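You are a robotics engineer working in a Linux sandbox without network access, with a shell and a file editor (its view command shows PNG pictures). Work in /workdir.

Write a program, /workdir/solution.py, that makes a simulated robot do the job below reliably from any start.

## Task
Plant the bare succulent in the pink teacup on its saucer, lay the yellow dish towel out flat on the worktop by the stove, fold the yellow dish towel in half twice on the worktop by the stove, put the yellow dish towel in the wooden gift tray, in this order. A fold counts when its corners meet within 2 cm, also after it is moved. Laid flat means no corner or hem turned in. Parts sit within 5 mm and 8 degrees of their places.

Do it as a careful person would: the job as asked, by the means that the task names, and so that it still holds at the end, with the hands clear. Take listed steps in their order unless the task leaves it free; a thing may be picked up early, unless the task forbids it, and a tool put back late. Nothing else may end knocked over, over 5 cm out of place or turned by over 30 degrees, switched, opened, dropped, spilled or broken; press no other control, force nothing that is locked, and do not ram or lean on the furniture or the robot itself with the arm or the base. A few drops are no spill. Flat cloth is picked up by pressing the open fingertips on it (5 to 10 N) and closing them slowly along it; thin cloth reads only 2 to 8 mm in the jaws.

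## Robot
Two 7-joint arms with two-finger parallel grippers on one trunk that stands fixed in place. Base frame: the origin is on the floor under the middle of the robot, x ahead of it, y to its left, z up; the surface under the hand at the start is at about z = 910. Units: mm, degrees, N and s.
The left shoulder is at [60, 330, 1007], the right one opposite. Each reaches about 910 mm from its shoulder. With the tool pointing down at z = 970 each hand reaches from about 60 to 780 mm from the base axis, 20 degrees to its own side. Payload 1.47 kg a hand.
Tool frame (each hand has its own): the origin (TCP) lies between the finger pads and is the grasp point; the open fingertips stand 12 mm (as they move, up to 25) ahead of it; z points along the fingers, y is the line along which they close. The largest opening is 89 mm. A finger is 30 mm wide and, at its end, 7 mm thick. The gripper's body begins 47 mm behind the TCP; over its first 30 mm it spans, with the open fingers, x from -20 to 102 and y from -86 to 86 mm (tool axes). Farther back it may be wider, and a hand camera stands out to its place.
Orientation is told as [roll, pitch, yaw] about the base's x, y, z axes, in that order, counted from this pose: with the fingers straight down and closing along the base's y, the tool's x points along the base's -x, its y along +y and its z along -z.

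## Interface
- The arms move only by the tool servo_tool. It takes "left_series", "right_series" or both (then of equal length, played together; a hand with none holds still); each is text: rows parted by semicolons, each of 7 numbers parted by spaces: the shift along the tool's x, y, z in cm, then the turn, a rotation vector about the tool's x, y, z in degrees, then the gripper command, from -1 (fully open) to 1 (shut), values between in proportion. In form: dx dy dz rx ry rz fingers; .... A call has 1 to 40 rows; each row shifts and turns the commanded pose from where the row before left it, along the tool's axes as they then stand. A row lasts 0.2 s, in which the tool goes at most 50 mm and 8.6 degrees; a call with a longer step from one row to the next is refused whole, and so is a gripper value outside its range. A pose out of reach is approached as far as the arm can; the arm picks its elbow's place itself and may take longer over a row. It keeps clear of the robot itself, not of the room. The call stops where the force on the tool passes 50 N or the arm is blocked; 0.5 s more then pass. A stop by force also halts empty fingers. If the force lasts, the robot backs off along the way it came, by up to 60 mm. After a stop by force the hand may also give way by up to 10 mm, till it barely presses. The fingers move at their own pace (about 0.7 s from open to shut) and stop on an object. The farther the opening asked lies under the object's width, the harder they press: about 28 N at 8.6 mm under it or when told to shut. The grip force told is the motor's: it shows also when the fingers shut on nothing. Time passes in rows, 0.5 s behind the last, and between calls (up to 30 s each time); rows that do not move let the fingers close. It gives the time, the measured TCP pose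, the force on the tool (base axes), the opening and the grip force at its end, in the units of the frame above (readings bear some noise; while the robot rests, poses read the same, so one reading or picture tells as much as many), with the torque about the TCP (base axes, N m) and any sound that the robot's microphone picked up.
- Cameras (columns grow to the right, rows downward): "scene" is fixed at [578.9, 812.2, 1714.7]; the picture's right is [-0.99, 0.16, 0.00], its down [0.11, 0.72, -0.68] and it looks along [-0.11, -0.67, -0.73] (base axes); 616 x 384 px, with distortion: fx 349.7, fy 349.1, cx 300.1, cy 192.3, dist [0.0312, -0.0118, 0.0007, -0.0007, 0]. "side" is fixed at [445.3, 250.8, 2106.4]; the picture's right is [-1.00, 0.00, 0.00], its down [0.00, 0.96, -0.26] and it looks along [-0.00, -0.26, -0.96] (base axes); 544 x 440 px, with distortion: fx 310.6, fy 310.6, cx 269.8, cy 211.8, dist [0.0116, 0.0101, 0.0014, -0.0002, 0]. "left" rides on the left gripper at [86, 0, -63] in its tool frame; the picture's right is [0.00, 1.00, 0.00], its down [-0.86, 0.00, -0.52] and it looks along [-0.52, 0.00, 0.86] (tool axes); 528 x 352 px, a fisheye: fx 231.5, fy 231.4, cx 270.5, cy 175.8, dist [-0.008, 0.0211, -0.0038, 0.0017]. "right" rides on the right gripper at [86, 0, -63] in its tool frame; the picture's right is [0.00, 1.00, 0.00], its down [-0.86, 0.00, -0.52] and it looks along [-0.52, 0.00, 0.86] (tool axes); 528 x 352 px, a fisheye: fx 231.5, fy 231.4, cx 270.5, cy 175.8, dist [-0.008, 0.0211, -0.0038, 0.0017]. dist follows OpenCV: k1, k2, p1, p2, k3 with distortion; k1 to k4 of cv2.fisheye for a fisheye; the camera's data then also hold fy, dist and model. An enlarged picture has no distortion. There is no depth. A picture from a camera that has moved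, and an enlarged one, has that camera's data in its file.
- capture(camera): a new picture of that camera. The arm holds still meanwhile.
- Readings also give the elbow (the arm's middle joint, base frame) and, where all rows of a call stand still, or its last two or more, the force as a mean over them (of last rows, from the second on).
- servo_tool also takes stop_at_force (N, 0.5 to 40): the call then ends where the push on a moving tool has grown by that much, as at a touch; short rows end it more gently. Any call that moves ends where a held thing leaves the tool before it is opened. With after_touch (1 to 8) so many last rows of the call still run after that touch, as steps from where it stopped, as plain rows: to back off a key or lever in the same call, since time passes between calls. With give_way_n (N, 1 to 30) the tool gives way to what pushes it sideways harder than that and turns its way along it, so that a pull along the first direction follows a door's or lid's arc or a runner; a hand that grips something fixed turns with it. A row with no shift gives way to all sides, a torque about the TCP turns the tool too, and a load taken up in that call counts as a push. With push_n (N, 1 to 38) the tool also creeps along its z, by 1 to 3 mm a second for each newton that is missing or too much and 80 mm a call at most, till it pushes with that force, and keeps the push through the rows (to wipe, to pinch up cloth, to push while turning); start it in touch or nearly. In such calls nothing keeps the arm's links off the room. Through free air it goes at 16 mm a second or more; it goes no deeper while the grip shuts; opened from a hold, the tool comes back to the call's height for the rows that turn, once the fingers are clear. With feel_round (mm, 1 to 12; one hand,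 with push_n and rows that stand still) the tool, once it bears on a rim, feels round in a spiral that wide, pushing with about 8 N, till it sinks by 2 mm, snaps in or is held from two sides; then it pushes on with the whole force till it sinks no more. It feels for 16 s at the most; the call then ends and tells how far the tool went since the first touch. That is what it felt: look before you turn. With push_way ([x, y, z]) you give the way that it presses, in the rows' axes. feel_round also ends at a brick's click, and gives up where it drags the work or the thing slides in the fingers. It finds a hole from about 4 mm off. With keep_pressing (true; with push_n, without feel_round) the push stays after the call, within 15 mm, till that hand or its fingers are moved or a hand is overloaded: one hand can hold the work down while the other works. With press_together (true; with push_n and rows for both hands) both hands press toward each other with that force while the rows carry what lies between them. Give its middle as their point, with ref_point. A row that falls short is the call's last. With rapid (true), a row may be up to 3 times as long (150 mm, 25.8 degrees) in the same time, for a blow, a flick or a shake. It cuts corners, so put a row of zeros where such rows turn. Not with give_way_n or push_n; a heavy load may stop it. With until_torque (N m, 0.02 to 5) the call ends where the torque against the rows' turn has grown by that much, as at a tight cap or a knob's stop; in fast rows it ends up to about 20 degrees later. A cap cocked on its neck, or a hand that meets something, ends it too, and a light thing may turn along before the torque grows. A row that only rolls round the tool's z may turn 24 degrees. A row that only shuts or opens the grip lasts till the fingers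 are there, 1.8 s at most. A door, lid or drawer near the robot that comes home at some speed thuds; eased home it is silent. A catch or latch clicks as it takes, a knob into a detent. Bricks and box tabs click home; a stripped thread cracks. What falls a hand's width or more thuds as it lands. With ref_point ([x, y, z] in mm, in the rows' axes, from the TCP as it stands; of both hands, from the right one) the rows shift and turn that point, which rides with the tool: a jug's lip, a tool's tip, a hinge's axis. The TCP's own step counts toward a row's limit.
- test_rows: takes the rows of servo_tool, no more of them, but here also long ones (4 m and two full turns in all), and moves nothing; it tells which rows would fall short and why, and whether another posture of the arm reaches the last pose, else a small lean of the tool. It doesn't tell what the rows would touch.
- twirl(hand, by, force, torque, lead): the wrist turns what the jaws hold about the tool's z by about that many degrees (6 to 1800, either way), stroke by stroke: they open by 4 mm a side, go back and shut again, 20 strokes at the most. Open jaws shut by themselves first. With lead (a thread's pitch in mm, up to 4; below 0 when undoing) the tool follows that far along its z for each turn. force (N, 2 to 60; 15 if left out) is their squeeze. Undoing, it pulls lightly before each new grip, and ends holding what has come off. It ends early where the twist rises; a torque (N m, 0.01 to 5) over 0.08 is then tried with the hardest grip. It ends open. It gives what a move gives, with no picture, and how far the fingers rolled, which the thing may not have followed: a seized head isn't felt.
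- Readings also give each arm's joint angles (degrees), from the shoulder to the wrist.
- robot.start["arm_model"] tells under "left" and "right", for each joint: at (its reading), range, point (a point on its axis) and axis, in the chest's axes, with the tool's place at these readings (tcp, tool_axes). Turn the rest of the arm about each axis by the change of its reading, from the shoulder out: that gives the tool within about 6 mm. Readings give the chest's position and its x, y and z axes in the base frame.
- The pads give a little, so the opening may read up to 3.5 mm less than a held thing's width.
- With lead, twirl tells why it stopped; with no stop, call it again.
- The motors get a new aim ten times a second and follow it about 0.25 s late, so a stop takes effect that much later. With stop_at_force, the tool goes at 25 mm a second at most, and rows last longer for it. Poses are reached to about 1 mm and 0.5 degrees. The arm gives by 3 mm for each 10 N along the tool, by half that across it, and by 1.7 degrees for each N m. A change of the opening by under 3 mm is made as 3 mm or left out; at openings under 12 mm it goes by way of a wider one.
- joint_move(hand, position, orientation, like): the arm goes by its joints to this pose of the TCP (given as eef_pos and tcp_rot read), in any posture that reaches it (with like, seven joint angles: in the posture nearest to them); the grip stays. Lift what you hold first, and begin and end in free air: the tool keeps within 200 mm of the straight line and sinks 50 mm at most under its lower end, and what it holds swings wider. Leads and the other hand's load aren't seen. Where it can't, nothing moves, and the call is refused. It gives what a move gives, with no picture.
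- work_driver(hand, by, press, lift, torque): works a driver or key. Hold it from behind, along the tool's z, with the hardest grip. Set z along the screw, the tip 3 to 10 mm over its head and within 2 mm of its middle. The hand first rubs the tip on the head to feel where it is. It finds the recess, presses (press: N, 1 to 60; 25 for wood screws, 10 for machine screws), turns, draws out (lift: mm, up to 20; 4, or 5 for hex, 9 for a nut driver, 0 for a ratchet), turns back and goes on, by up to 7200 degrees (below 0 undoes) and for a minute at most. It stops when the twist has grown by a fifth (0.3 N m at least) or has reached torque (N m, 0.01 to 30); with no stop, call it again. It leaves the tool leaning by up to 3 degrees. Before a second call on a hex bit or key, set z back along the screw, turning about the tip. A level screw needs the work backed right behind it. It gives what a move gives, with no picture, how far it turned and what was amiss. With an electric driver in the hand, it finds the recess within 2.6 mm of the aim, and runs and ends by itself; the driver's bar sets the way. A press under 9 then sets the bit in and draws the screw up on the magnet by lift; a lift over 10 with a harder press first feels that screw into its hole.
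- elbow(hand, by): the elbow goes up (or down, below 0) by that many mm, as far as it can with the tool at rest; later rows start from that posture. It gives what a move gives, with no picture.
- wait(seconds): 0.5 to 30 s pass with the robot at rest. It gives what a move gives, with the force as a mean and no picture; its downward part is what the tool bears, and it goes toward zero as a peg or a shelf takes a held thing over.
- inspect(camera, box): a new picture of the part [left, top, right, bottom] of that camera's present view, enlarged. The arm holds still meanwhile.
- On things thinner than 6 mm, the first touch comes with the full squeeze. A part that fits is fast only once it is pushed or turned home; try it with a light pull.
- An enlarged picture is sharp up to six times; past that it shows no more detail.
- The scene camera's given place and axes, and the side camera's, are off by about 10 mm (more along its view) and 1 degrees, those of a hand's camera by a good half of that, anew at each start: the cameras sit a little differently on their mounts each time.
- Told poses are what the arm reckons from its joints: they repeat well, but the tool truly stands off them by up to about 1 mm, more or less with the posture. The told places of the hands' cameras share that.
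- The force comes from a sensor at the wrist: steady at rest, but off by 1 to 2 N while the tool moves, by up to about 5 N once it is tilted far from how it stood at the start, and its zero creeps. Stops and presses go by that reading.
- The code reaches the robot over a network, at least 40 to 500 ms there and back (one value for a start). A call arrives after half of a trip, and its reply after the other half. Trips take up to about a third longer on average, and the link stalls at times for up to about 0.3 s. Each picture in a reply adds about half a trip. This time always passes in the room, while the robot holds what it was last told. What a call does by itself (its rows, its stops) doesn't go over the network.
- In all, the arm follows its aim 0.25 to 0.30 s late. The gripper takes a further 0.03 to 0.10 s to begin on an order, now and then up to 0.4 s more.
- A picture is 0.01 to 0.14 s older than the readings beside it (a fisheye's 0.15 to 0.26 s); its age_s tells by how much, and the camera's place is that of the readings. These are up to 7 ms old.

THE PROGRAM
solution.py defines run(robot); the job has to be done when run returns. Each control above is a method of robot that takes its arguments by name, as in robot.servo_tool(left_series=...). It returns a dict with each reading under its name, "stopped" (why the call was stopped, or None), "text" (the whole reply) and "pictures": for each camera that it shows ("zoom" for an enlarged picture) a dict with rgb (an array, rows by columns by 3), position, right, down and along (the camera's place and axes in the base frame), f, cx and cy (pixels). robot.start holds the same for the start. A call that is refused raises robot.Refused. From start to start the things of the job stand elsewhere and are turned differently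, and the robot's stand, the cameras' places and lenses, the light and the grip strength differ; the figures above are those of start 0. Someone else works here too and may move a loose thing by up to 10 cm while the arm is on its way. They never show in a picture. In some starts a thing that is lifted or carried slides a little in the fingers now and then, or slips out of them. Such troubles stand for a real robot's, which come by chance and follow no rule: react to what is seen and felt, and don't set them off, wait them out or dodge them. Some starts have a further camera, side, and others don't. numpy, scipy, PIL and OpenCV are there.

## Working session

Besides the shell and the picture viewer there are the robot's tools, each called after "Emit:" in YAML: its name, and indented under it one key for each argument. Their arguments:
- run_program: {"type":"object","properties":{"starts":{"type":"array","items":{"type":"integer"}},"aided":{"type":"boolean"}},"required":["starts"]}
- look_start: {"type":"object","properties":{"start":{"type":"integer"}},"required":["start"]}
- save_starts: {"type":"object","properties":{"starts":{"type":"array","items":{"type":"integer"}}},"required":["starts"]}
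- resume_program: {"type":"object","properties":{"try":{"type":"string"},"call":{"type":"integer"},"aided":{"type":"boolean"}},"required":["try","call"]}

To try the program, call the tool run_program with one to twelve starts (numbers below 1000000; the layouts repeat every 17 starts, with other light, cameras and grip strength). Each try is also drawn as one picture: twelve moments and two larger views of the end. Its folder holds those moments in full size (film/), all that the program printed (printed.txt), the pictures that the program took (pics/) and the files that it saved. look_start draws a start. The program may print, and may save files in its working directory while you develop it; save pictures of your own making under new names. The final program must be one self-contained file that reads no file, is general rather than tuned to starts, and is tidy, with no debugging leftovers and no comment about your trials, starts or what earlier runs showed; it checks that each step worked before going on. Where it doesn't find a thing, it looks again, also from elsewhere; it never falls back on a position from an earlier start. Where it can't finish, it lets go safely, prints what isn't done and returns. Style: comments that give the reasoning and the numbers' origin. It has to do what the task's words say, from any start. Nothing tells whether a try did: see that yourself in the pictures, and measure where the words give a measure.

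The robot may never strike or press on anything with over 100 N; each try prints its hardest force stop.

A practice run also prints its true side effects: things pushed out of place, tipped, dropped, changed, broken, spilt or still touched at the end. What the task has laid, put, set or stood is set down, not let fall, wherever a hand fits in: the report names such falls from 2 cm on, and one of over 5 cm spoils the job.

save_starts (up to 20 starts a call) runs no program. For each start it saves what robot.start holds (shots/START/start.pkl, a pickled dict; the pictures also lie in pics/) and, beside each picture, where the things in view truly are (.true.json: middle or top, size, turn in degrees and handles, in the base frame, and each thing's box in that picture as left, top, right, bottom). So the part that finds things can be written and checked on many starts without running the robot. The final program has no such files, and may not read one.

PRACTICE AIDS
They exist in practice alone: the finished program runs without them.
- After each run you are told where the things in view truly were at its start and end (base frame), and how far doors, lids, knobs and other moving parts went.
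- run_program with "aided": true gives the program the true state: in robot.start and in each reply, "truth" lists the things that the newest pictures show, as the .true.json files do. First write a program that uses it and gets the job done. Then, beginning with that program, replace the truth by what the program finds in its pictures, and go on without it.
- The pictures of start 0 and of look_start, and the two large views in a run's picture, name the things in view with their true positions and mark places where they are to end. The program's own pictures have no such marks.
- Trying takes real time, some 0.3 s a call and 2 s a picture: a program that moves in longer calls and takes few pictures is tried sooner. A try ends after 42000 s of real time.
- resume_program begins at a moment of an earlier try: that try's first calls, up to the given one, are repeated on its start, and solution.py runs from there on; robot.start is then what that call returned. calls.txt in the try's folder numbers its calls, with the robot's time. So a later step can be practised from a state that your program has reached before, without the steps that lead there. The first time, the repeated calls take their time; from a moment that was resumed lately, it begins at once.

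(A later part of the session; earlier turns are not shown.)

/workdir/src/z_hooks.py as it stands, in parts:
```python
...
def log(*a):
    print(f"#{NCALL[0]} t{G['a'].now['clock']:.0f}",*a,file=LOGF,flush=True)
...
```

```bash
cd /workdir; for s in 2 8 16; do echo == $s; sed -n '/planted True/,$p' runs/051_start$s/log.txt | grep -v "spot\|near_corners\|take_hem\|weave\|JM" | cut -c1-150 | sed 's/take_tip //' ; done
```

```text
== 2
#78 t145 planted True [-1. -1.]
#92 t172 measure [190.7 130.4 342.8 174.9] flaw 51.5 area 0.24 T 592,218,6 687,194,1 765,19,1 649,173,42 open 0.19 top 90 d 98 191 197 81 263 59
#100 t192 pinch left [605.9 202.5] y326 w46>2.8 True
#100 t192 angle 48
#108 t210 trail [376.8 -11.2] length 526 T 402,290,314 410,240,79 360,1,1 346,229,1 open 0.2 top 343 d 240 256 228 323 428 101
#115 t226 pinch right [356.5  11.8] y105 w46>2.0 True
#115 t226 angle 59
#117 t235 >> s565
#126 t254 trail [380.8  34.2] length 558 T 378,35,8 330,-162,1 401,-280,337 328,-242,92 open 0.21 top 353 d 202 363 258 293 456 121
#133 t270 pinch left [380.8  23.4] y286 w46>2.4 True
#133 t270 angle 65
#135 t279 >> s581
#144 t297 trail [ 379.9 -115. ] length 489 T 398,280,291 393,268,16 371,-110,1 423,142,1 open 0.25 top 297 d 275 378 257 322 486 130
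#151 t319 pinch right [376.1 -95.6] y89 w46>2.4 True
#151 t319 angle 28
#153 t328 >> s568
#162 t346 trail [326.7  46.4] length 475 T 292,0,7 412,-35,1 401,-281,259 447,-226,30 open 0.23 top 284 d 125 356 239 275 392 196
#169 t366 pinch left [336.8  26.8] y119 w46>2.4 True
#169 t366 angle 125
#171 t373 >> s470
#180 t390 trail [338.3 -53. ] length 424 T 386,345,67 390,244,102 405,47,1 342,10,1 open 0.28 top 220 d 106 221 73 344 305 259
#187 t410 pinch right [341.6 -35.4] y242 w46>3.6 True
#187 t410 angle 111
#189 t418 >> s404
#197 t438 trail [368.9  44.6] length 434 T 336,33,7 424,34,2 394,-323,114 384,-288,140 open 0.27 top 228 d 88 375 44 350 376 352
#202 t446 none
#202 t446 >> AGAIN(unfold:two opposite corners were not found)
#215 t480 measure [139.6 296.8 155.8 325.9] flaw 48.9 area 0.26 T 432,74,1 471,60,2 339,-130,3 438,-92,24 open 0.25 top 64 d 41 231 108 167 224 157
#223 t499 pinch left [427.9 112.7] y288 w46>2.8 True
#223 t499 angle 113
#231 t515 trail [372.  -43.2] length 512 T 412,324,293 408,300,102 376,-42,1 443,74,6 open 0.22 top 321 d 192 358 134 381 469 248
#238 t531 pinch right [374.5 -15.5] y132 w70>3.6 True
#238 t531 angle 102
#240 t538 >> s492
#249 t557 trail [359.3   1.6] length 543 T 373,0,8 392,-217,3 411,-285,329 327,-306,90 open 0.21 top 347 d 217 333 254 320 430 140
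#256 t573 pinch left [385.6 -21.2] y237 w70>3.6 True
#256 t573 angle 87
#258 t580 >> s510
#270 t608 pinch right [469.3 110.5] y229 w70>2.8 True
#270 t608 angle 93
#273 t616 >> s190
#274 t622 SHORT ['flatten', 'unfold', 'spread', 'through', 'carry'] {'left': (array([680. ,  92.8, 945. ]), 230, array([0., 0.]), 'at', array([677. , 
#274 t622 >> AGAIN(through:a pose was out of reach)
#288 t656 measure [146.9 336.  112.3 231.3] flaw 43.9 area 0.21 T 419,93,1 412,-1,6 413,-198,3 497,14,13 open 0.2 top 68 d 94 197 228 111 291 86
#297 t677 pinch left [448.2  91.3] y249 w46>2.8 True
#297 t677 angle 64
#305 t696 trail [335.6 -82.5] length 398 T 386,318,206 365,174,10 338,-82,3 458,103,2 open 0.29 top 222 d 244 257 220 305 451 117
#312 t712 pinch right [334.8 -68.8] y82 w46>2.8 True
#312 t712 angle 70
#314 t722 >> s506
#324 t744 trail [469.2  62.2] length 508 T 469,65,6 286,-127,13 400,-281,292 428,-251,49 open 0.26 top 306 d 265 338 246 321 454 191
#331 t765 pinch left [462.7  46.6] y256 w46>6.4 True
#331 t765 angle 45
#333 t774 >> s572
#342 t794 trail [ 403.1 -156. ] length 434 T 404,285,219 441,160,1 406,-154,5 378,-11,1 open 0.36 top 232 d 254 315 145 368 488 182
#349 t810 pinch right [ 401.1 -128.1] y152 w70>4.1 True
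#349 t810 angle 74
#351 t820 >> s526
#363 t848 pinch right [478.4  82.2] y226 w70>3.6 True
#363 t848 angle 97
#366 t856 >> s225
== 8
#66 t104 planted True [ 1. -2.]
#89 t141 measure [175.1 153.9 265.8 171.8] flaw 37.2 area 0.22 T 575,76,7 676,116,16 815,-34,1 635,67,41 open 0.22 top 75 d 109 205 210 69 264 68
#97 t163 pinch left [616.5  80.2] y161 w46>5.3 True
#97 t163 angle 105
#103 t176 trail [318.9  68.1] length 466 T 398,220,243 411,270,114 329,69,1 460,172,1 open 0.22 top 274 d 138 244 166 254 293 157
#112 t199 pinch right [326.3  85.1] y86 w46>2.4 True
#112 t199 angle 45
#114 t205 >> s402
#123 t223 trail [356.4  58.8] length 481 T 359,60,1 448,-22,4 401,-283,289 396,-236,16 open 0.29 top 289 d 121 389 277 298 449 220
#130 t237 pinch left [355.5  32.8] y200 w70>2.4 True
#130 t237 angle 85
#132 t245 >> s545
#144 t268 pinch right [475.6 144.6] y233 w70>2.4 True
#144 t268 angle 92
#147 t277 >> s228
#154 t295 measure [448.9 273.2 457.8 279.5] flaw 8.5 area 0.89 T 722,127,6 666,-146,1 259,-81,1 272,156,2 open 0.85 top 37 d 278 412 237 450 507 496
#164 t309 >> no:9/0.85
#187 t355 measure [454.3 274.8 456.  278.8] flaw 9.2 area 0.90 T 228,117,1 240,-119,16 688,-101,8 682,134,1 open 0.88 top 16 d 236 448 235 454 509 509
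#196 t369 >> no:9/0.88
#219 t415 measure [458.7 274.6 460.6 281. ] flaw 5.4 area 0.90 T 684,138,1 685,-96,1 231,-113,1 228,124,1 open 0.88 top 8 d 234 454 237 456 517 507
#229 t430 >> no:5/0.88
#252 t476 measure [461.5 276.5 457.7 281.6] flaw 7.4 area 0.91 T 226,140,1 228,-98,4 682,-97,7 682,137,1 open 0.9 top 7 d 238 454 234 456 513 511
#262 t490 >> no:7/0.9
#285 t536 measure [458.7 276.4 462.5 279.5] flaw 7.3 area 0.91 T 687,138,2 684,-98,1 228,-93,1 230,143,1 open 0.88 top 8 d 236 456 236 457 513 514
#295 t552 >> no:7/0.88
#304 t572 pinch left [244.5 129.7] y124 w46>60.1 False
#311 t591 pinch left [243.  126.3] y132 w80>2.9 True
#311 t591 angle 92
#319 t608 trail [327.1  93. ] length 560 T 465,158,1 325,106,1 416,248,96 400,254,350 open 0.22 top 365 d 149 193 254 367 139 386
#326 t622 pinch right [349.1 111. ] y121 w70>4.0 True
#326 t622 angle 108
#328 t626 >> s405
#337 t643 trail [246.2  30.1] length 410 T 388,-302,104 387,-272,131 381,41,1 419,60,1 open 0.35 top 235 d 40 338 42 377 358 357
#344 t655 pinch left [271.4  19.9] y282 w70>4.0 True
#344 t655 angle 92
#346 t663 >> s419
#355 t680 trail [405.  -40.7] length 443 T 406,-41,11 394,-4,1 410,277,148 423,275,112 open 0.28 top 261 d 40 317 38 332 346 301
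#362 t695 pinch right [401.7 -15.7] y164 w70>2.9 True
#362 t695 angle 86
#364 t702 >> s423
#373 t718 trail [384.2  22.9] length 534 T 405,-273,336 321,-259,75 383,23,1 316,-196,15 open 0.22 top 337 d 274 298 229 341 447 87
#380 t731 pinch left [392.9  -1.3] y227 w70>13.2 True
#380 t731 angle 78
#382 t738 >> s501
#400 t767 pinch right [ 284.6 -231.3] y91 w46>2.9 True
#400 t767 angle 71
#409 t788 pinch left [444.6 -90.5] y123 w70>9.9 True
#409 t788 angle 92
#412 t796 >> s219
#422 t817 measure [411.2 245.8 464.4 209.2] flaw 22.3 area 0.68 T 683,-123,14 671,135,1 258,123,1 324,47,2 open 0.65 top 40 d 258 413 100 397 491 357
#435 t841 >> PRESS
#439 t845 measure [412.6 247.  464.4 208.5] flaw 23.5 area 0.68 T 683,-123,14 671,135,1 258,122,1 324,47,2 open 0.65 top 40 d 258 413 99 397 490 357
#439 t845 >> no:24/0.65
== 16
#68 t115 planted True [3. 0.]
#82 t136 measure [264.1 216.1 163.9 196.8] flaw 56.5 area 0.22 T 565,125,21 665,151,16 776,-11,1 623,106,49 open 0.18 top 81 d 103 196 198 67 251 69
#90 t155 pinch left [582.4 123.1] y164 w46>2.0 True
#90 t155 angle 33
#96 t170 trail [358.4 108.8] length 518 T 401,253,325 402,276,60 359,108,1 412,172,3 open 0.2 top 346 d 265 183 83 332 357 119
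#99 t180 SHORT ['take_diagonal', 'w', 'take_tip', 'look', 'travel'] {'right': (array([ 354.9,  170.5, 1029.7]), 90, array([  1.6, -12.7]), 'at', array
#102 t185 SHORT ['take_diagonal', 'w', 'take_tip', 'look', 'travel'] {'right': (array([ 354.9,  170.5, 1029.7]), 90, array([  1.6, -12.7]), 'at', arra
#108 t196 pinch right [365.1 136.4] y138 w70>2.4 True
#108 t196 angle 89
#110 t203 >> s442
#119 t222 trail [448.2 -48.7] length 558 T 457,-43,1 386,-228,4 407,-278,342 400,-296,67 open 0.19 top 361 d 198 342 275 267 417 93
#126 t253 pinch left [446.2 -66.6] y238 w46>3.2 True
#126 t253 angle 49
#128 t260 >> s541
#137 t279 trail [413.8 -52.8] length 510 T 398,291,300 362,285,73 413,-54,1 358,177,1 open 0.25 top 316 d 229 350 237 322 456 129
#144 t294 pinch right [424.1 -27.4] y127 w70>2.8 True
#144 t294 angle 91
#146 t302 >> s515
#158 t330 pinch right [466.8 100.8] y237 w70>2.8 True
#158 t330 angle 90
#161 t339 >> s221
#171 t363 measure [547.5 227.9 400.7 232.8] flaw 92.1 area 0.63 T 694,132,9 669,-142,1 248,-140,2 320,-37,2 open 0.63 top 31 d 275 421 125 410 522 364
#171 t363 >> no:92/0.63
#179 t384 pinch left [273.7   0.6] y142 w46>2.4 True
#179 t384 angle 114
#185 t400 trail [396.9   9.3] length 480 T 330,129,1 412,46,1 387,270,133 407,270,157 open 0.39 top 279 d 116 261 31 223 201 273
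#195 t433 pinch right [394.7  27.4] y91 w46>60.0 False
#202 t449 pinch right [369.6  34.5] y241 w70>14.4 True
#202 t449 angle 126
#204 t456 >> s441
#213 t474 trail [298.6  14.4] length 478 T 386,-285,47 397,-281,224 504,-31,1 358,-16,1 open 0.32 top 281 d 177 351 146 274 283 348
#220 t488 pinch left [321.3   3.7] y281 w70>12.8 True
#220 t488 angle 95
#222 t496 >> s465
#232 t520 trail [267.2  16.6] length 481 T 416,67,8 306,26,1 392,276,122 386,276,177 open 0.26 top 285 d 117 290 55 270 239 316
#240 t543 pinch right [268.   42.8] y390 w46>12.4 True
#240 t543 angle 111
#242 t555 >> s414
#252 t574 trail [282.9   2.9] length 459 T 371,-244,66 411,-261,229 392,-41,13 381,-29,1 open 0.26 top 272 d 168 308 20 224 210 326
#259 t588 pinch left [304.2  -9.6] y275 w70>4.4 True
#259 t588 angle 89
#261 t594 >> s428
#270 t613 trail [266.6  -4.8] length 440 T 468,34,5 341,-25,1 389,319,128 368,300,178 open 0.31 top 257 d 140 369 57 332 320 371
#277 t631 pinch right [282.7   5.8] y249 w70>3.2 True
#277 t631 angle 94
#279 t638 >> s439
#288 t659 trail [270.1 -19.3] length 474 T 424,-283,66 410,-262,223 436,-40,1 358,-51,1 open 0.24 top 292 d 159 315 78 249 251 310
#295 t677 pinch left [295.4 -36.5] y104 w70>4.4 True
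#295 t677 angle 96
#297 t684 >> s432
#299 t687 >> AGAIN(unfold:two opposite corners were not found)
#312 t717 measure [109.9 203.7 172.  203.6] flaw 28.1 area 0.18 T 486,-85,1 409,54,1 446,18,28 457,92,21 open 0.18 top 67 d 158 58 75 180 113 64
#320 t745 pinch left [498.6 -72.2] y60 w46>3.2 True
#320 t745 angle 29
#326 t761 trail [380.5 -59.6] length 514 T 400,290,315 428,261,40 378,-57,1 407,140,16 open 0.26 top 319 d 277 324 199 334 468 125
#335 t790 pinch right [402.6 -47.7] y92 w46>2.8 True
#335 t790 angle 118
#337 t798 >> s569
#345 t814 trail [346.5  54.1] length 546 T 348,56,18 425,-157,1 400,-275,332 444,-245,85 open 0.23 top 346 d 227 352 252 322 459 123
#354 t843 pinch left [348.   35.7] y275 w46>4.0 True
#354 t843 angle 53
#356 t851 >> s565
```

```bash
cd /workdir; cat mont.py; ls runs/051_start0/*.jpg | xargs -n1 basename | tr '\n' ' '; cat runs/051_start0/calls.txt | sed -n '98,135p' | cut -c1-120
```

```text
import sys
from PIL import Image,ImageDraw
out=sys.argv[1]; cols=int(sys.argv[2]); w=int(sys.argv[3]); fs=sys.argv[4:]
ims=[Image.open(f).convert('RGB') for f in fs]
ims=[im.resize((w,int(im.height*w/im.width)),Image.LANCZOS) for im in ims]
h=max(i.height for i in ims); rows=(len(ims)+cols-1)//cols
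M=Image.new('RGB',(w*cols,h*rows))
for i,(im,f) in enumerate(zip(ims,fs)):
    ImageDraw.Draw(im).text((3,3),'/'.join(f.split('/')[-3:]).replace('pics/','').replace('.png',''),fill=(255,0,0))
    M.paste(im,((i%cols)*w,(i//cols)*h))
M.save(out)
c0095_is_flat.jpg c0098_is_flat.jpg c0102_tip.jpg c0105_tip.jpg c0114_tip.jpg c0120_trailU.jpg c0124_trail.jpg c0129_tip.jpg c0139_trailU.jpg c0143_trail.jpg c0148_tip.jpg c0158_trailU.jpg c0162_trail.jpg c0167_tip.jpg c0177_trailU.jpg c0183_trail.jpg c0186_tip.jpg c0197_short_edge.jpg c0200_tip.jpg c0214_is_flat.jpg c0218_press_corners.jpg c0222_press_corners.jpg c0232_near_corner.jpg c0234_near_corner.jpg c0247_is_flat.jpg c0251_press_corners.jpg c0255_press_corners.jpg c0265_near_corner.jpg c0267_near_corner.jpg c0280_is_flat.jpg c0284_press_corners.jpg c0288_press_corners.jpg c0298_near_corner.jpg c0300_near_corner.jpg c0313_is_flat.jpg c0317_press_corners.jpg c0321_press_corners.jpg c0330_near_corner.jpg c0332_near_corner.jpg c0345_is_flat.jpg c0349_press_corners.jpg c0353_press_corners.jpg c0359_tip.jpg c0366_trailU.jpg c0372_trail.jpg c0375_tip.jpg c0386_short_edge.jpg c0391_short_edge.jpg c0394_tip.jpg c0401_tip.jpg c0415_is_flat.jpg c0418_is_flat.jpg c0422_tip.jpg c0430_tip.jpg c0436_trailU.jpg 98 146.0 s inspect
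99 147.2 s servo_tool
100 149.5 s servo_tool
101 149.7 s capture
102 149.9 s inspect
103 151.8 s servo_tool
104 151.9 s capture
105 152.1 s inspect
106 160.0 s servo_tool
107 162.7 s servo_tool
108 170.5 s servo_tool
109 172.7 s servo_tool
110 174.1 s servo_tool
111 182.1 s servo_tool
112 184.0 s servo_tool
113 184.1 s capture
114 184.3 s inspect
115 192.7 s servo_tool
116 195.2 s servo_tool
117 208.1 s servo_tool
118 209.5 s servo_tool
119 217.4 s servo_tool
120 217.5 s capture
121 221.5 s servo_tool
122 224.6 s servo_tool
123 224.8 s capture
124 225.0 s inspect
125 226.7 s servo_tool
126 229.7 s joint_move
127 230.9 s servo_tool
128 231.1 s capture
129 231.3 s inspect
130 236.7 s servo_tool
131 239.7 s servo_tool
132 248.2 s servo_tool
133 249.1 s servo_tool
134 251.2 s servo_tool
135 256.8 s servo_tool
```

```bash
cd /workdir; r=runs/051_start0; python3 mont.py v/m.png 5 330 $r/c0098* $r/c0114* $r/c0124* $r/c0129* $r/c0143* $r/c0148* $r/c0162* $r/c0167* $r/c0183* $r/c0186* $r/c0197* $r/c0200* $r/c0214* $r/c0247* $r/c0280*;  r=runs/051_start8; python3 mont.py v/m2.png 5 330 $(ls $r/c0*.jpg | grep -v "U.jpg\|near_c\|press" | head -15)
```

```text
(no output)
```

View /workdir/v/m.png

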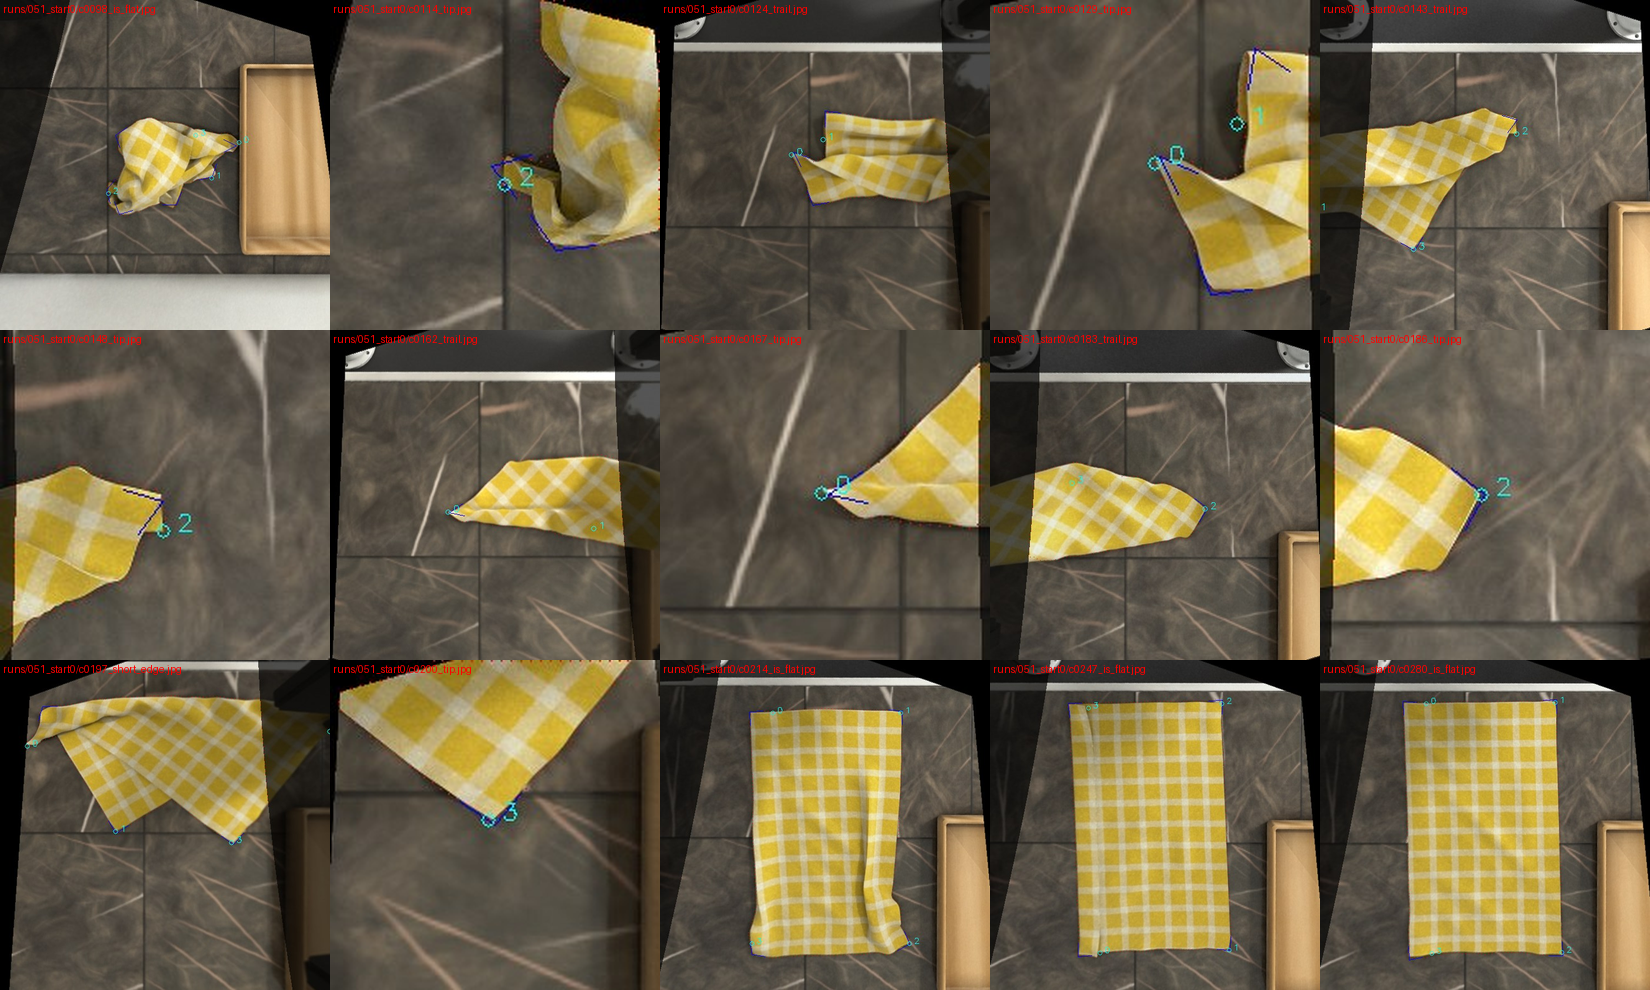

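View /workdir/v/m2.png

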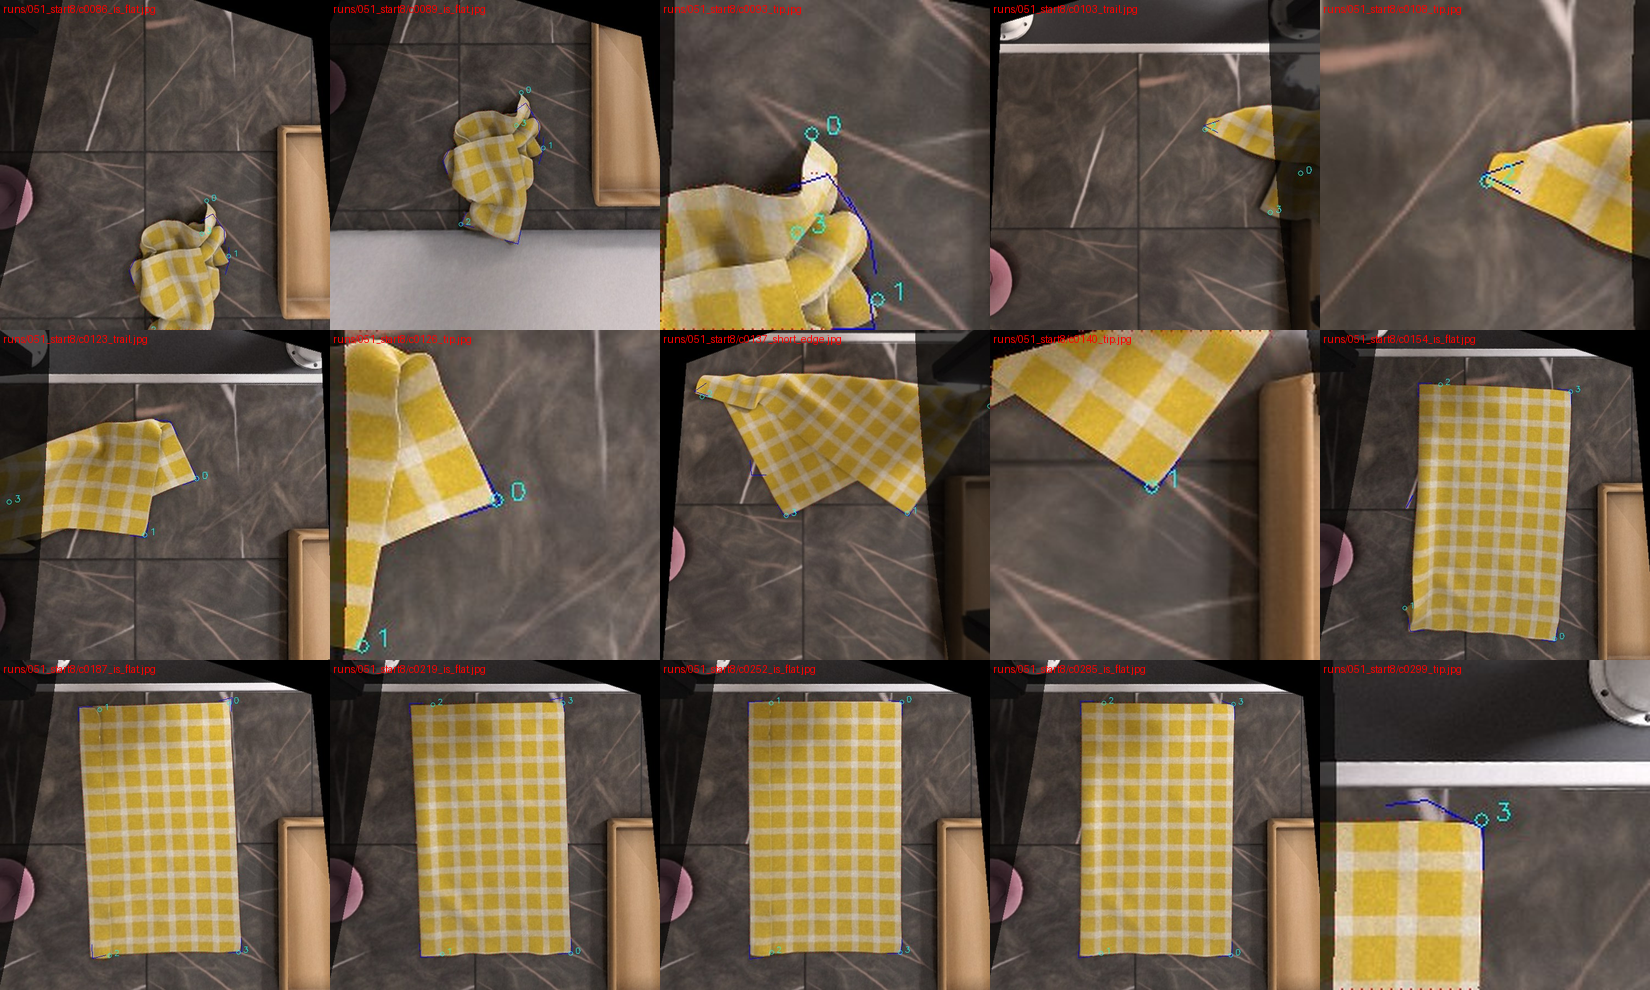

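```bash
cd /workdir; r=runs/051_start1; python3 mont.py v/m.png 6 280 $(ls $r/c0*.jpg | grep -v "near_c\|press" | sed -n 2,25p);  r=runs/051_start16; python3 mont.py v/m2.png 6 280 $(ls $r/c0*.jpg | grep -v "U.jpg\|near_c\|press" | sed -n 2,19p)
```

```text
(no output)
```

View /workdir/v/m.png

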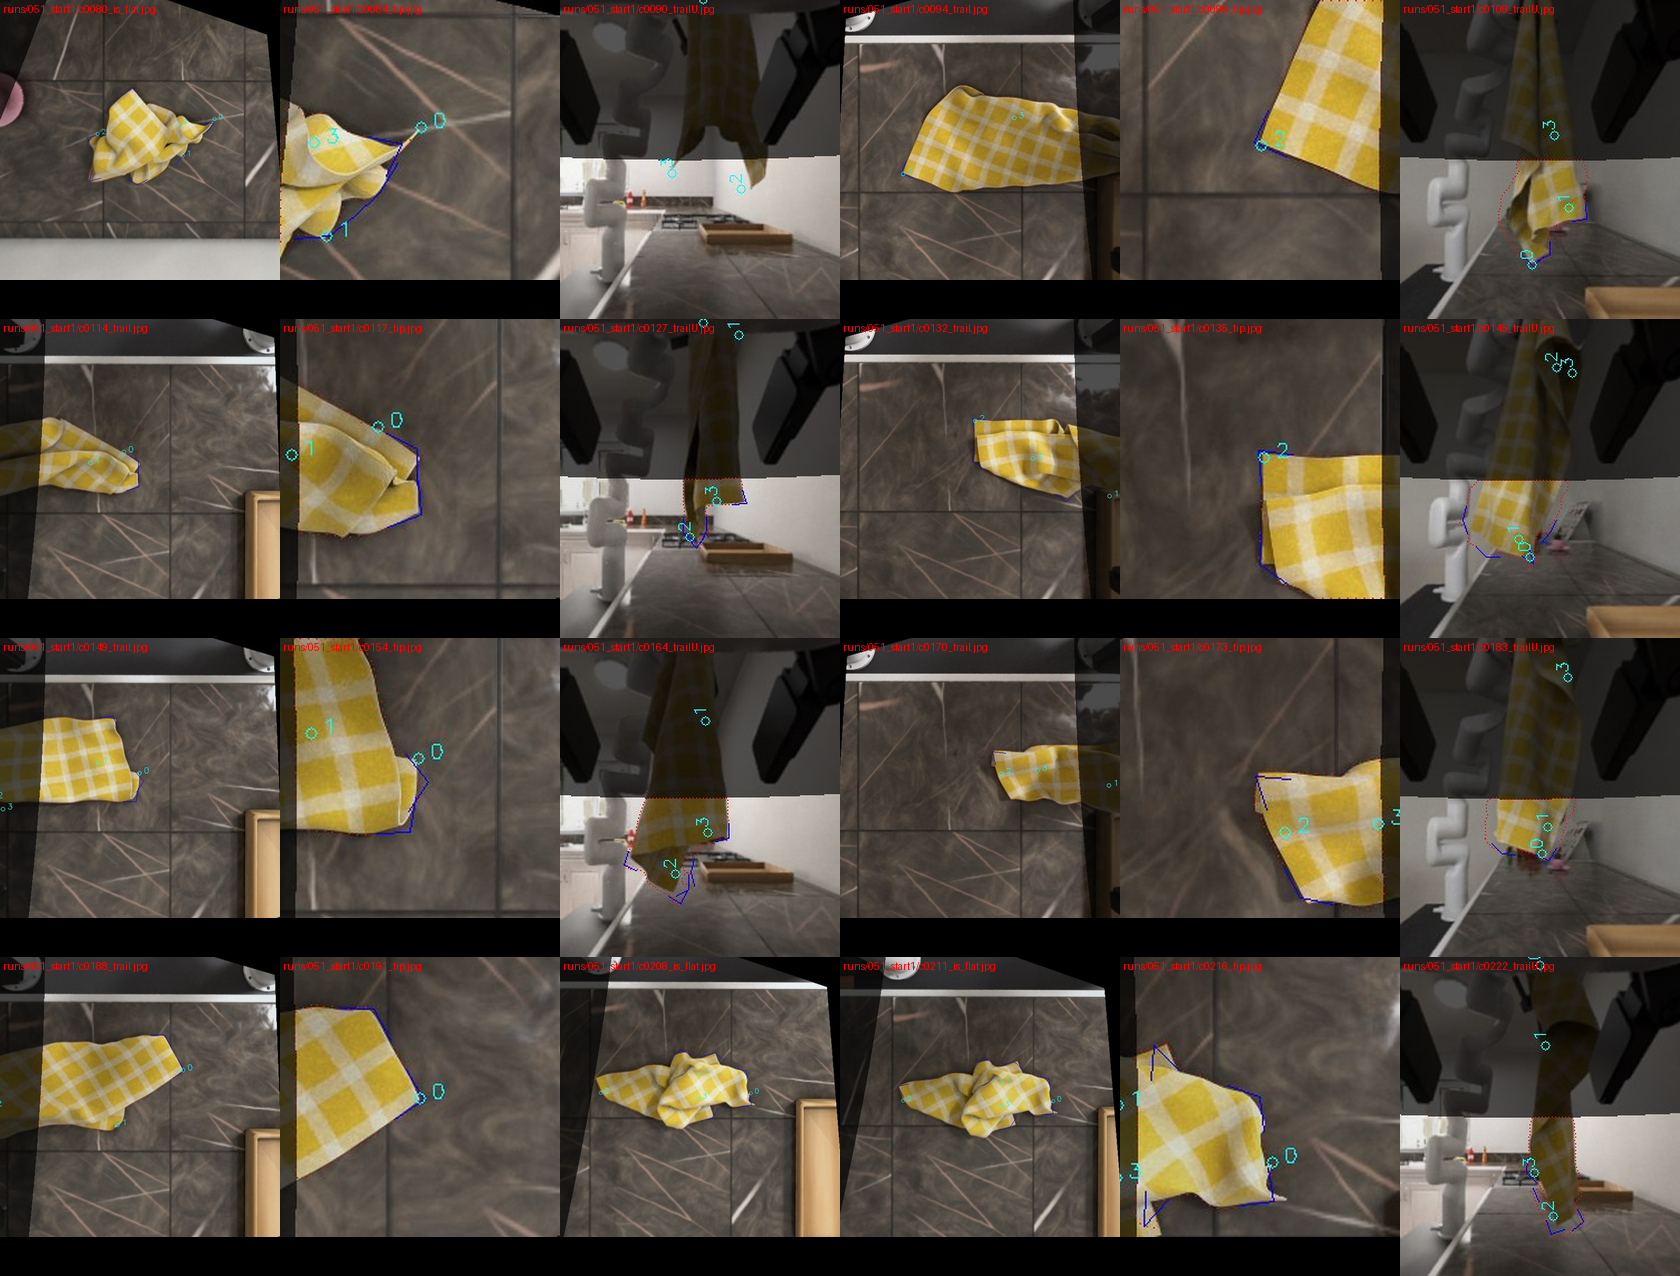

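View /workdir/v/m2.png

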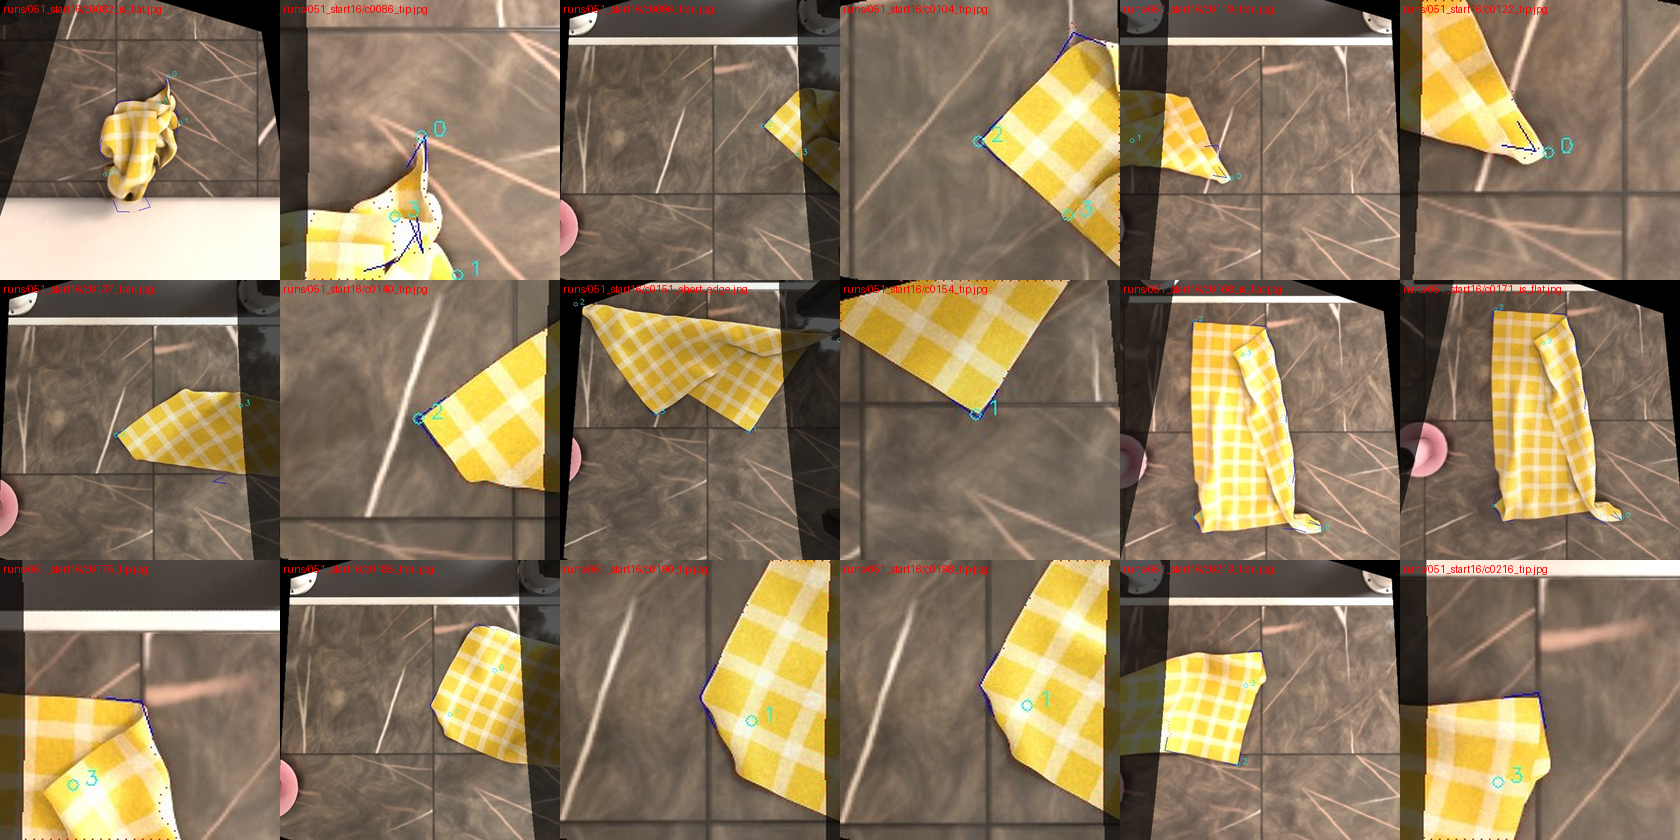

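```bash
cd /workdir; for s in 3 5 7 10 11 12 14; do echo == $s; sed -n '/FLAT/,$p' runs/051_start$s/log.txt | grep "measure\|take_hem\|near_corners" | sed -n '4,$p' | cut -c1-250 | sed 's/F \[array.*\] T/T/; s/open.*d / d /; s/flaw.*T /T /' | sed -n '3,6p'; done
```

```text
== 3
#291 t523 near_corners [ 171.   113.4  172.  -116.2] T 485,-118,10 174,-115,-6 176,-114,-11 489,-115,1  d 311 5 313 10 309 315
#297 t531 take_hem depth [23.7 22.6] span 179 w [2.8, 2.8] T 464,-120,9 186,-114,92 187,-114,88 468,-118,1  d 290 4 294 9 288 296
#303 t539 near_corners [ 266.3  110.5  267.  -119.4] T 284,-118,1 457,-110,145 456,-110,141 270,-106,3  d 225 4 231 18 221 234
#312 t554 measure [168.3 237.9 168.3 230.4] T 275,-116,1 262,-117,6 263,-116,4 262,-104,1  d 13 2 12 17 12 13
== 5
#249 t444 near_corners [ 172.   103.5  171.  -114.9] T 174,-116,-3 489,-112,3 490,-113,1 175,-105,-4  d 315 2 315 11 316 314
#255 t453 take_hem depth [22.6 23.7] span 167 w [3.2, 2.9] T 186,-116,90 467,-111,3 468,-112,1 188,-106,85  d 294 2 292 11 295 290
#261 t462 near_corners [ 268.1  119.8  266.  -107.3] T 456,-108,144 279,-108,3 268,-101,2 456,-98,139  d 226 13 232 11 235 223
#270 t482 measure [166.8 233.2 165.4 227.8] T 264,-103,5 281,-108,2 270,-102,2 265,-92,4  d 17 12 11 11 6 22
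== 7
#302 t551 near_corners [ 171.5  112.1  172.  -116.8] T 173,-111,-9 485,-114,1 491,-116,3 175,-116,3  d 312 6 316 13 318 310
#308 t561 take_hem depth [23.1 22.6] span 179 w [2.7, 2.7] T 186,-111,89 468,-115,1 473,-116,3 188,-115,88  d 295 5 297 4 299 293
#314 t569 near_corners [ 269.3  114.5  273.  -113.5] T 455,-105,143 279,-105,5 281,-114,1 456,-110,140  d 223 10 223 5 224 222
#322 t584 measure [166.9 236.1 166.2 228.9] T 270,-108,4 278,-106,3 281,-114,1 274,-111,9  d 8 8 11 7 12 8
== 10
#222 t396 near_corners [ 171.   109.4  172.  -114.6] T 174,-117,0 488,-111,2 493,-107,1 178,-108,-1  d 314 6 315 9 319 310
#228 t405 take_hem depth [23.7 22.6] span 173 w [2.8, 2.8] T 188,-116,89 472,-106,2 476,-102,1 191,-109,84  d 297 5 296 9 301 292
#234 t413 near_corners [ 269.2  114.4  261.1 -109.3] T 456,-111,141 278,-110,1 266,-100,6 455,-104,137  d 226 16 229 8 233 223
#241 t428 measure [166.5 239.7 166.5 230.5] T 266,-110,4 278,-110,1 265,-101,3 268,-103,4  d 12 15 3 7 9 12
== 11
#236 t397 near_corners [ 170.   114.4  173.  -115.4] T 175,-114,-1 490,-112,3 493,-110,3 178,-112,-2  d 315 3 315 3 318 312
#242 t406 take_hem depth [24.8 21.5] span 179 w [2.8, 2.8] T 188,-114,88 469,-113,4 473,-112,3 190,-112,83  d 293 4 294 5 297 289
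#248 t415 near_corners [ 262.3  115.5  262.  -113.5] T 456,-109,141 278,-111,5 263,-100,1 455,-107,136  d 224 19 234 5 238 220
#257 t431 measure [166.7 235.7 166.5 234.1] T 261,-111,3 275,-111,2 260,-99,1 264,-110,2  d 14 19 11 3 12 11
== 12
#211 t367 near_corners [ 170.2  114.8  173.  -113.7] T 176,-115,-8 488,-115,1 491,-109,1 176,-108,-9  d 312 6 315 7 315 312
#217 t377 take_hem depth [24.5 21.5] span 179 w [2.8, 2.8] T 186,-114,91 467,-114,2 469,-110,1 188,-108,87  d 294 4 293 7 296 291
#223 t385 near_corners [ 260.3  109.   266.  -117.4] T 456,-111,144 280,-118,4 269,-107,2 455,-105,141  d 225 15 232 6 234 222
#231 t400 measure [165.4 236.2 166.4 232.2] T 263,-120,6 277,-118,3 266,-106,2 264,-113,5  d 14 16 7 7 14 14
== 14
#291 t583 near_corners [ 171.   113.5  171.  -114.5] T 174,-118,4 488,-117,2 493,-112,1 176,-113,-5  d 314 7 317 10 319 312
#297 t593 take_hem depth [23.7 23.7] span 175 w [2.9, 2.9] T 188,-117,88 471,-115,2 475,-111,1 188,-113,86  d 295 5 299 4 299 295
#303 t602 near_corners [ 264.2  115.7  262.  -112.7] T 456,-113,139 279,-111,3 265,-102,2 455,-109,138  d 223 16 233 4 235 221
#312 t619 measure [166.8 235.8 167.9 233.8] T 270,-115,4 278,-112,1 265,-102,2 267,-111,2  d 9 16 9 5 14 11
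```

```bash
cd /workdir; python3 mont.py v/m.png 6 280 $(for s in 3 5 7 10 11 12 14; do r=runs/051_start$s; ls $r/c0*short_edge.jpg | tail -1;  n=$(ls $r/c0*short_edge.jpg | tail -1); ls $r/c0*is_flat.jpg | awk -v n=$n '$0>n' | head -1; ls $r/c0*is_flat.jpg | tail -1; done)
```

```text
(no output)
```

View /workdir/v/m.png

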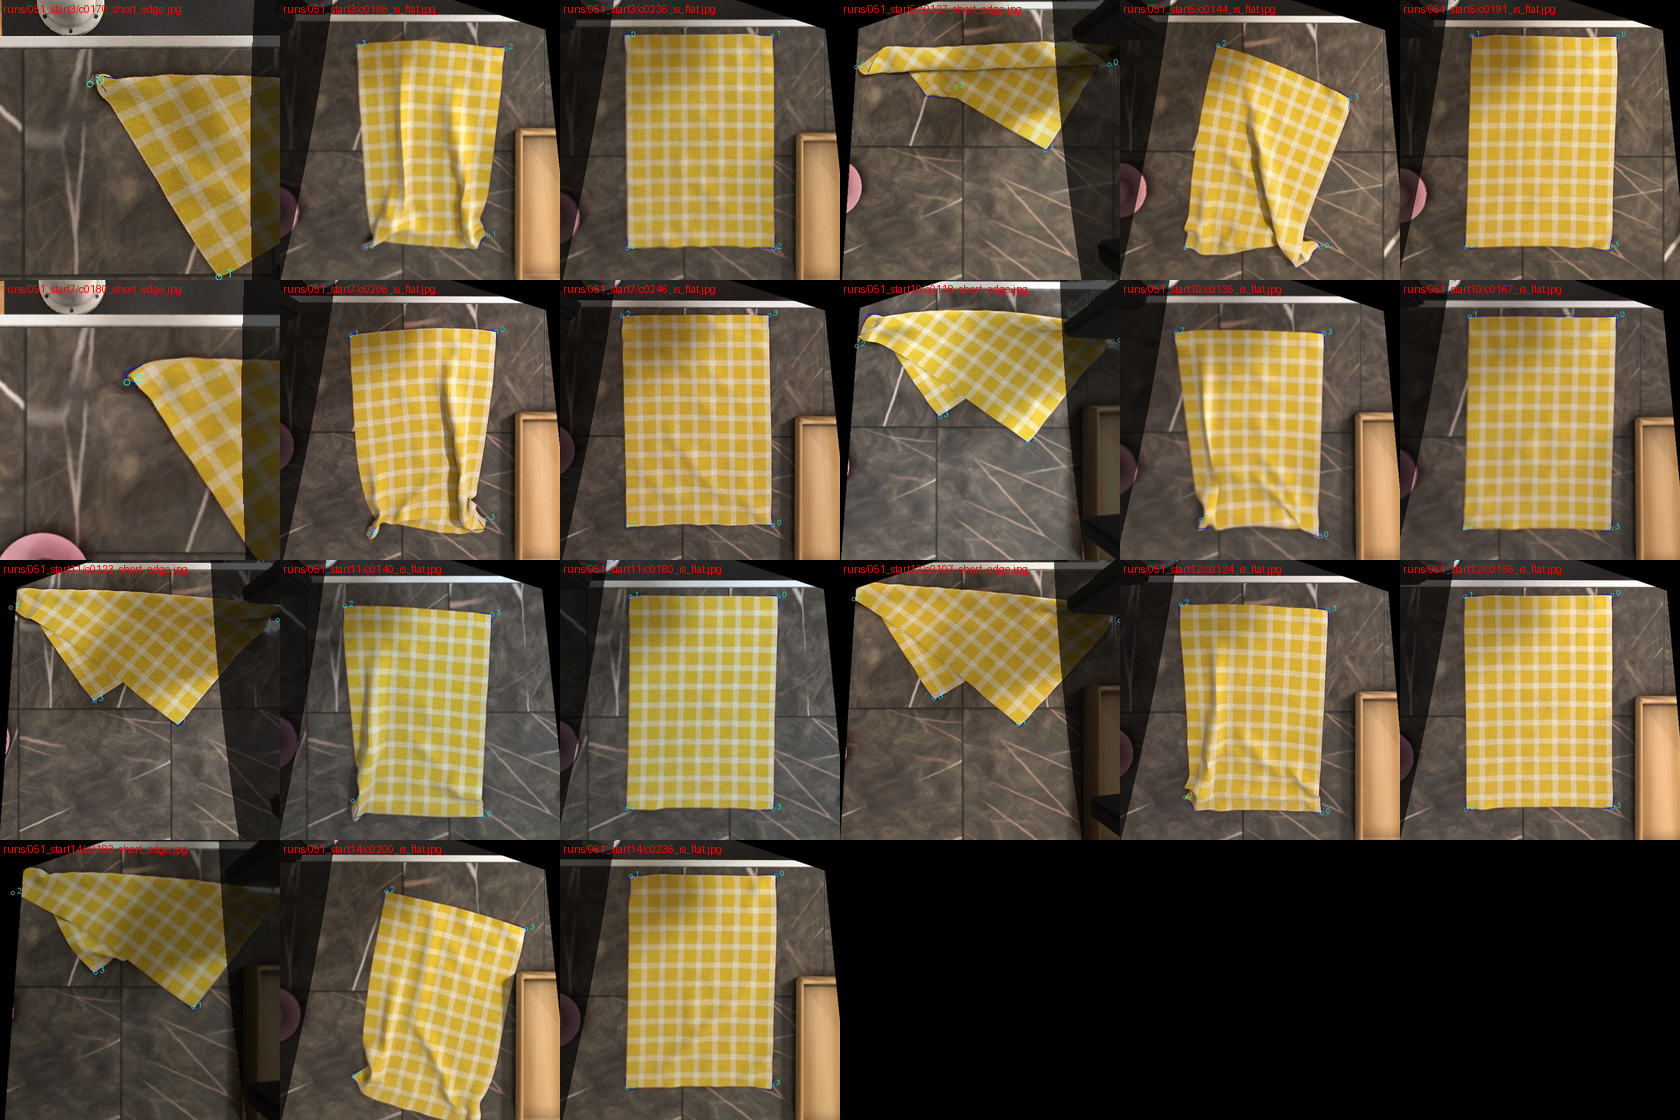

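```bash
cd /workdir; python3 - <<'EOF'
import re
for s in (12,):
    L=[l.split() for l in open(f'runs/051_start{s}/calls.txt') if l[0].isdigit()]
    t=[float(l[1]) for l in L]
    logs={}
    for l in open(f'runs/051_start{s}/log.txt'):
        m=re.match(r'#(\d+) t\d+ (>> )?(\S+)',l)
        if m: logs.setdefault(int(m[1]),[]).append(m[3])
    out=[]
    for i in range(1,len(L)):
        d=t[i]-t[i-1]; n=int(L[i][0])
        if d>0.9 or n in logs: out.append((f"{d:.1f}" if d>0.9 else '')+(f"[{n}:{logs[n][0]}]" if n in logs else ''))
    print(' '.join(out))
EOF
grep -h "Pinch.along\|hem = " src/e[0-9]*.py | head; head -c 600 runs/051_start12/calls.txt
```

```text
1.1 3.5 1.2 3.4 1.1 6.5[13:spot] 3.8 [16:spot] 1.0 [19:spot] 1.4 [22:spot] 3.9 [24:spot] 1.0 2.7 2.3[27:grip] 2.3 [29:spot] 1.6 2.0[31:touch] 2.7 3.7 [35:spot] 1.0 [38:spot] 1.6 [41:spot] 1.7 [43:spot] 1.0 2.8 1.5 1.7 1.1[48:grip] 2.6 [50:spot] 1.2 3.6[52:touch] 2.3 2.2 [56:spot] 4.2[57:spot] 3.2 [59:spot] 2.3 [61:spot] 1.5 [63:spot] 4.7 1.9 1.5 2.2 2.1 3.9 [70:spot] 2.4 1.9 1.3 [77:measure] 1.2 2.4 2.6 3.0 3.8 [85:pinch] 4.8 4.2 3.7 [91:trail] 2.5 3.4[93:JM] 1.3 3.5 3.0 2.3 0.9[100:pinch] 3.1 4.3[102:s529] 3.1 2.1 2.9 [107:weave] 3.0 5.4 2.9 2.3 [114:pinch] 1.3 4.0 2.0[117:s231] 6.7 1.9 1.9 3.4 3.7 [124:measure] 1.2 2.9 2.8 2.4 3.2[133:no:11/0.92] 3.8 2.1 2.2 2.1 1.1 1.7 [143:near_corners] 3.2 1.7 2.1 1.9 1.6 [149:take_hem] 5.1 5.9 4.2 4.3 3.1 [156:measure] 1.2 2.9 2.6 3.3 3.4[165:FLAT:5/1.0] 2.7 2.2 2.2 2.1 1.1 1.7 [175:near_corners] 2.4 1.5 2.1 1.3 1.8 [181:take_hem] 4.2 6.7 [187:near_corners] 5.0 3.1 3.3 2.3 [193:measure] 5.9 2.2 4.5 1.1 0.9 2.8 [201:measure] 3.3 2.2 2.1 2.1 1.1 1.7 [211:near_corners] 2.2 2.4 2.1 1.0 1.6 [217:take_hem] 3.6 4.2 [223:near_corners] 3.8 3.1 2.7 2.3 1.7[228:JM] [231:measure]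 2.3 1.5 2.0 4.5 1.3 1.0 5.1 [240:measure] 3.0 1.9 2.0 1.9 2.7 1.1 2.9 3.2 [249:spot] 4.9 1.9 1.5 3.4 2.2 3.7 [256:spot] 3.7 [261:near_corners] 3.2 1.7 2.1 1.7 1.2 [267:take_hem] 5.8 4.7 3.5 3.7 3.1 [275:measure] 1.2 [277:spot] 5.8 1.9 2.7 3.9 3.1 3.9 [284:spot] 3.7 3.3 [288:spot]
    P={'left':Pinch.along(tips['left'],1),'right':Pinch.along(tips['right'],0)}
1 7.3 s servo_tool
2 8.4 s wait
3 8.5 s capture
4 8.7 s capture
5 12.2 s servo_tool
6 13.4 s wait
7 13.5 s capture
8 13.7 s capture
9 17.1 s servo_tool
10 18.2 s wait
11 18.3 s capture
12 18.5 s capture
13 25.0 s servo_tool
14 28.8 s servo_tool
15 28.9 s capture
16 29.1 s inspect
17 30.1 s servo_tool
18 30.2 s capture
19 30.4 s inspect
20 31.8 s servo_tool
21 31.9 s capture
22 32.1 s inspect
23 36.0 s servo_tool
24 36.1 s capture
25 37.1 s servo_tool
26 39.8 s servo_tool
27 42.1 s servo_tool
28 44.4 s servo_tool
29 44.5 s capture
30 46.1 s servo_tool
31 48.1 s servo_tool
32 50.8 s servo_tool
3
```

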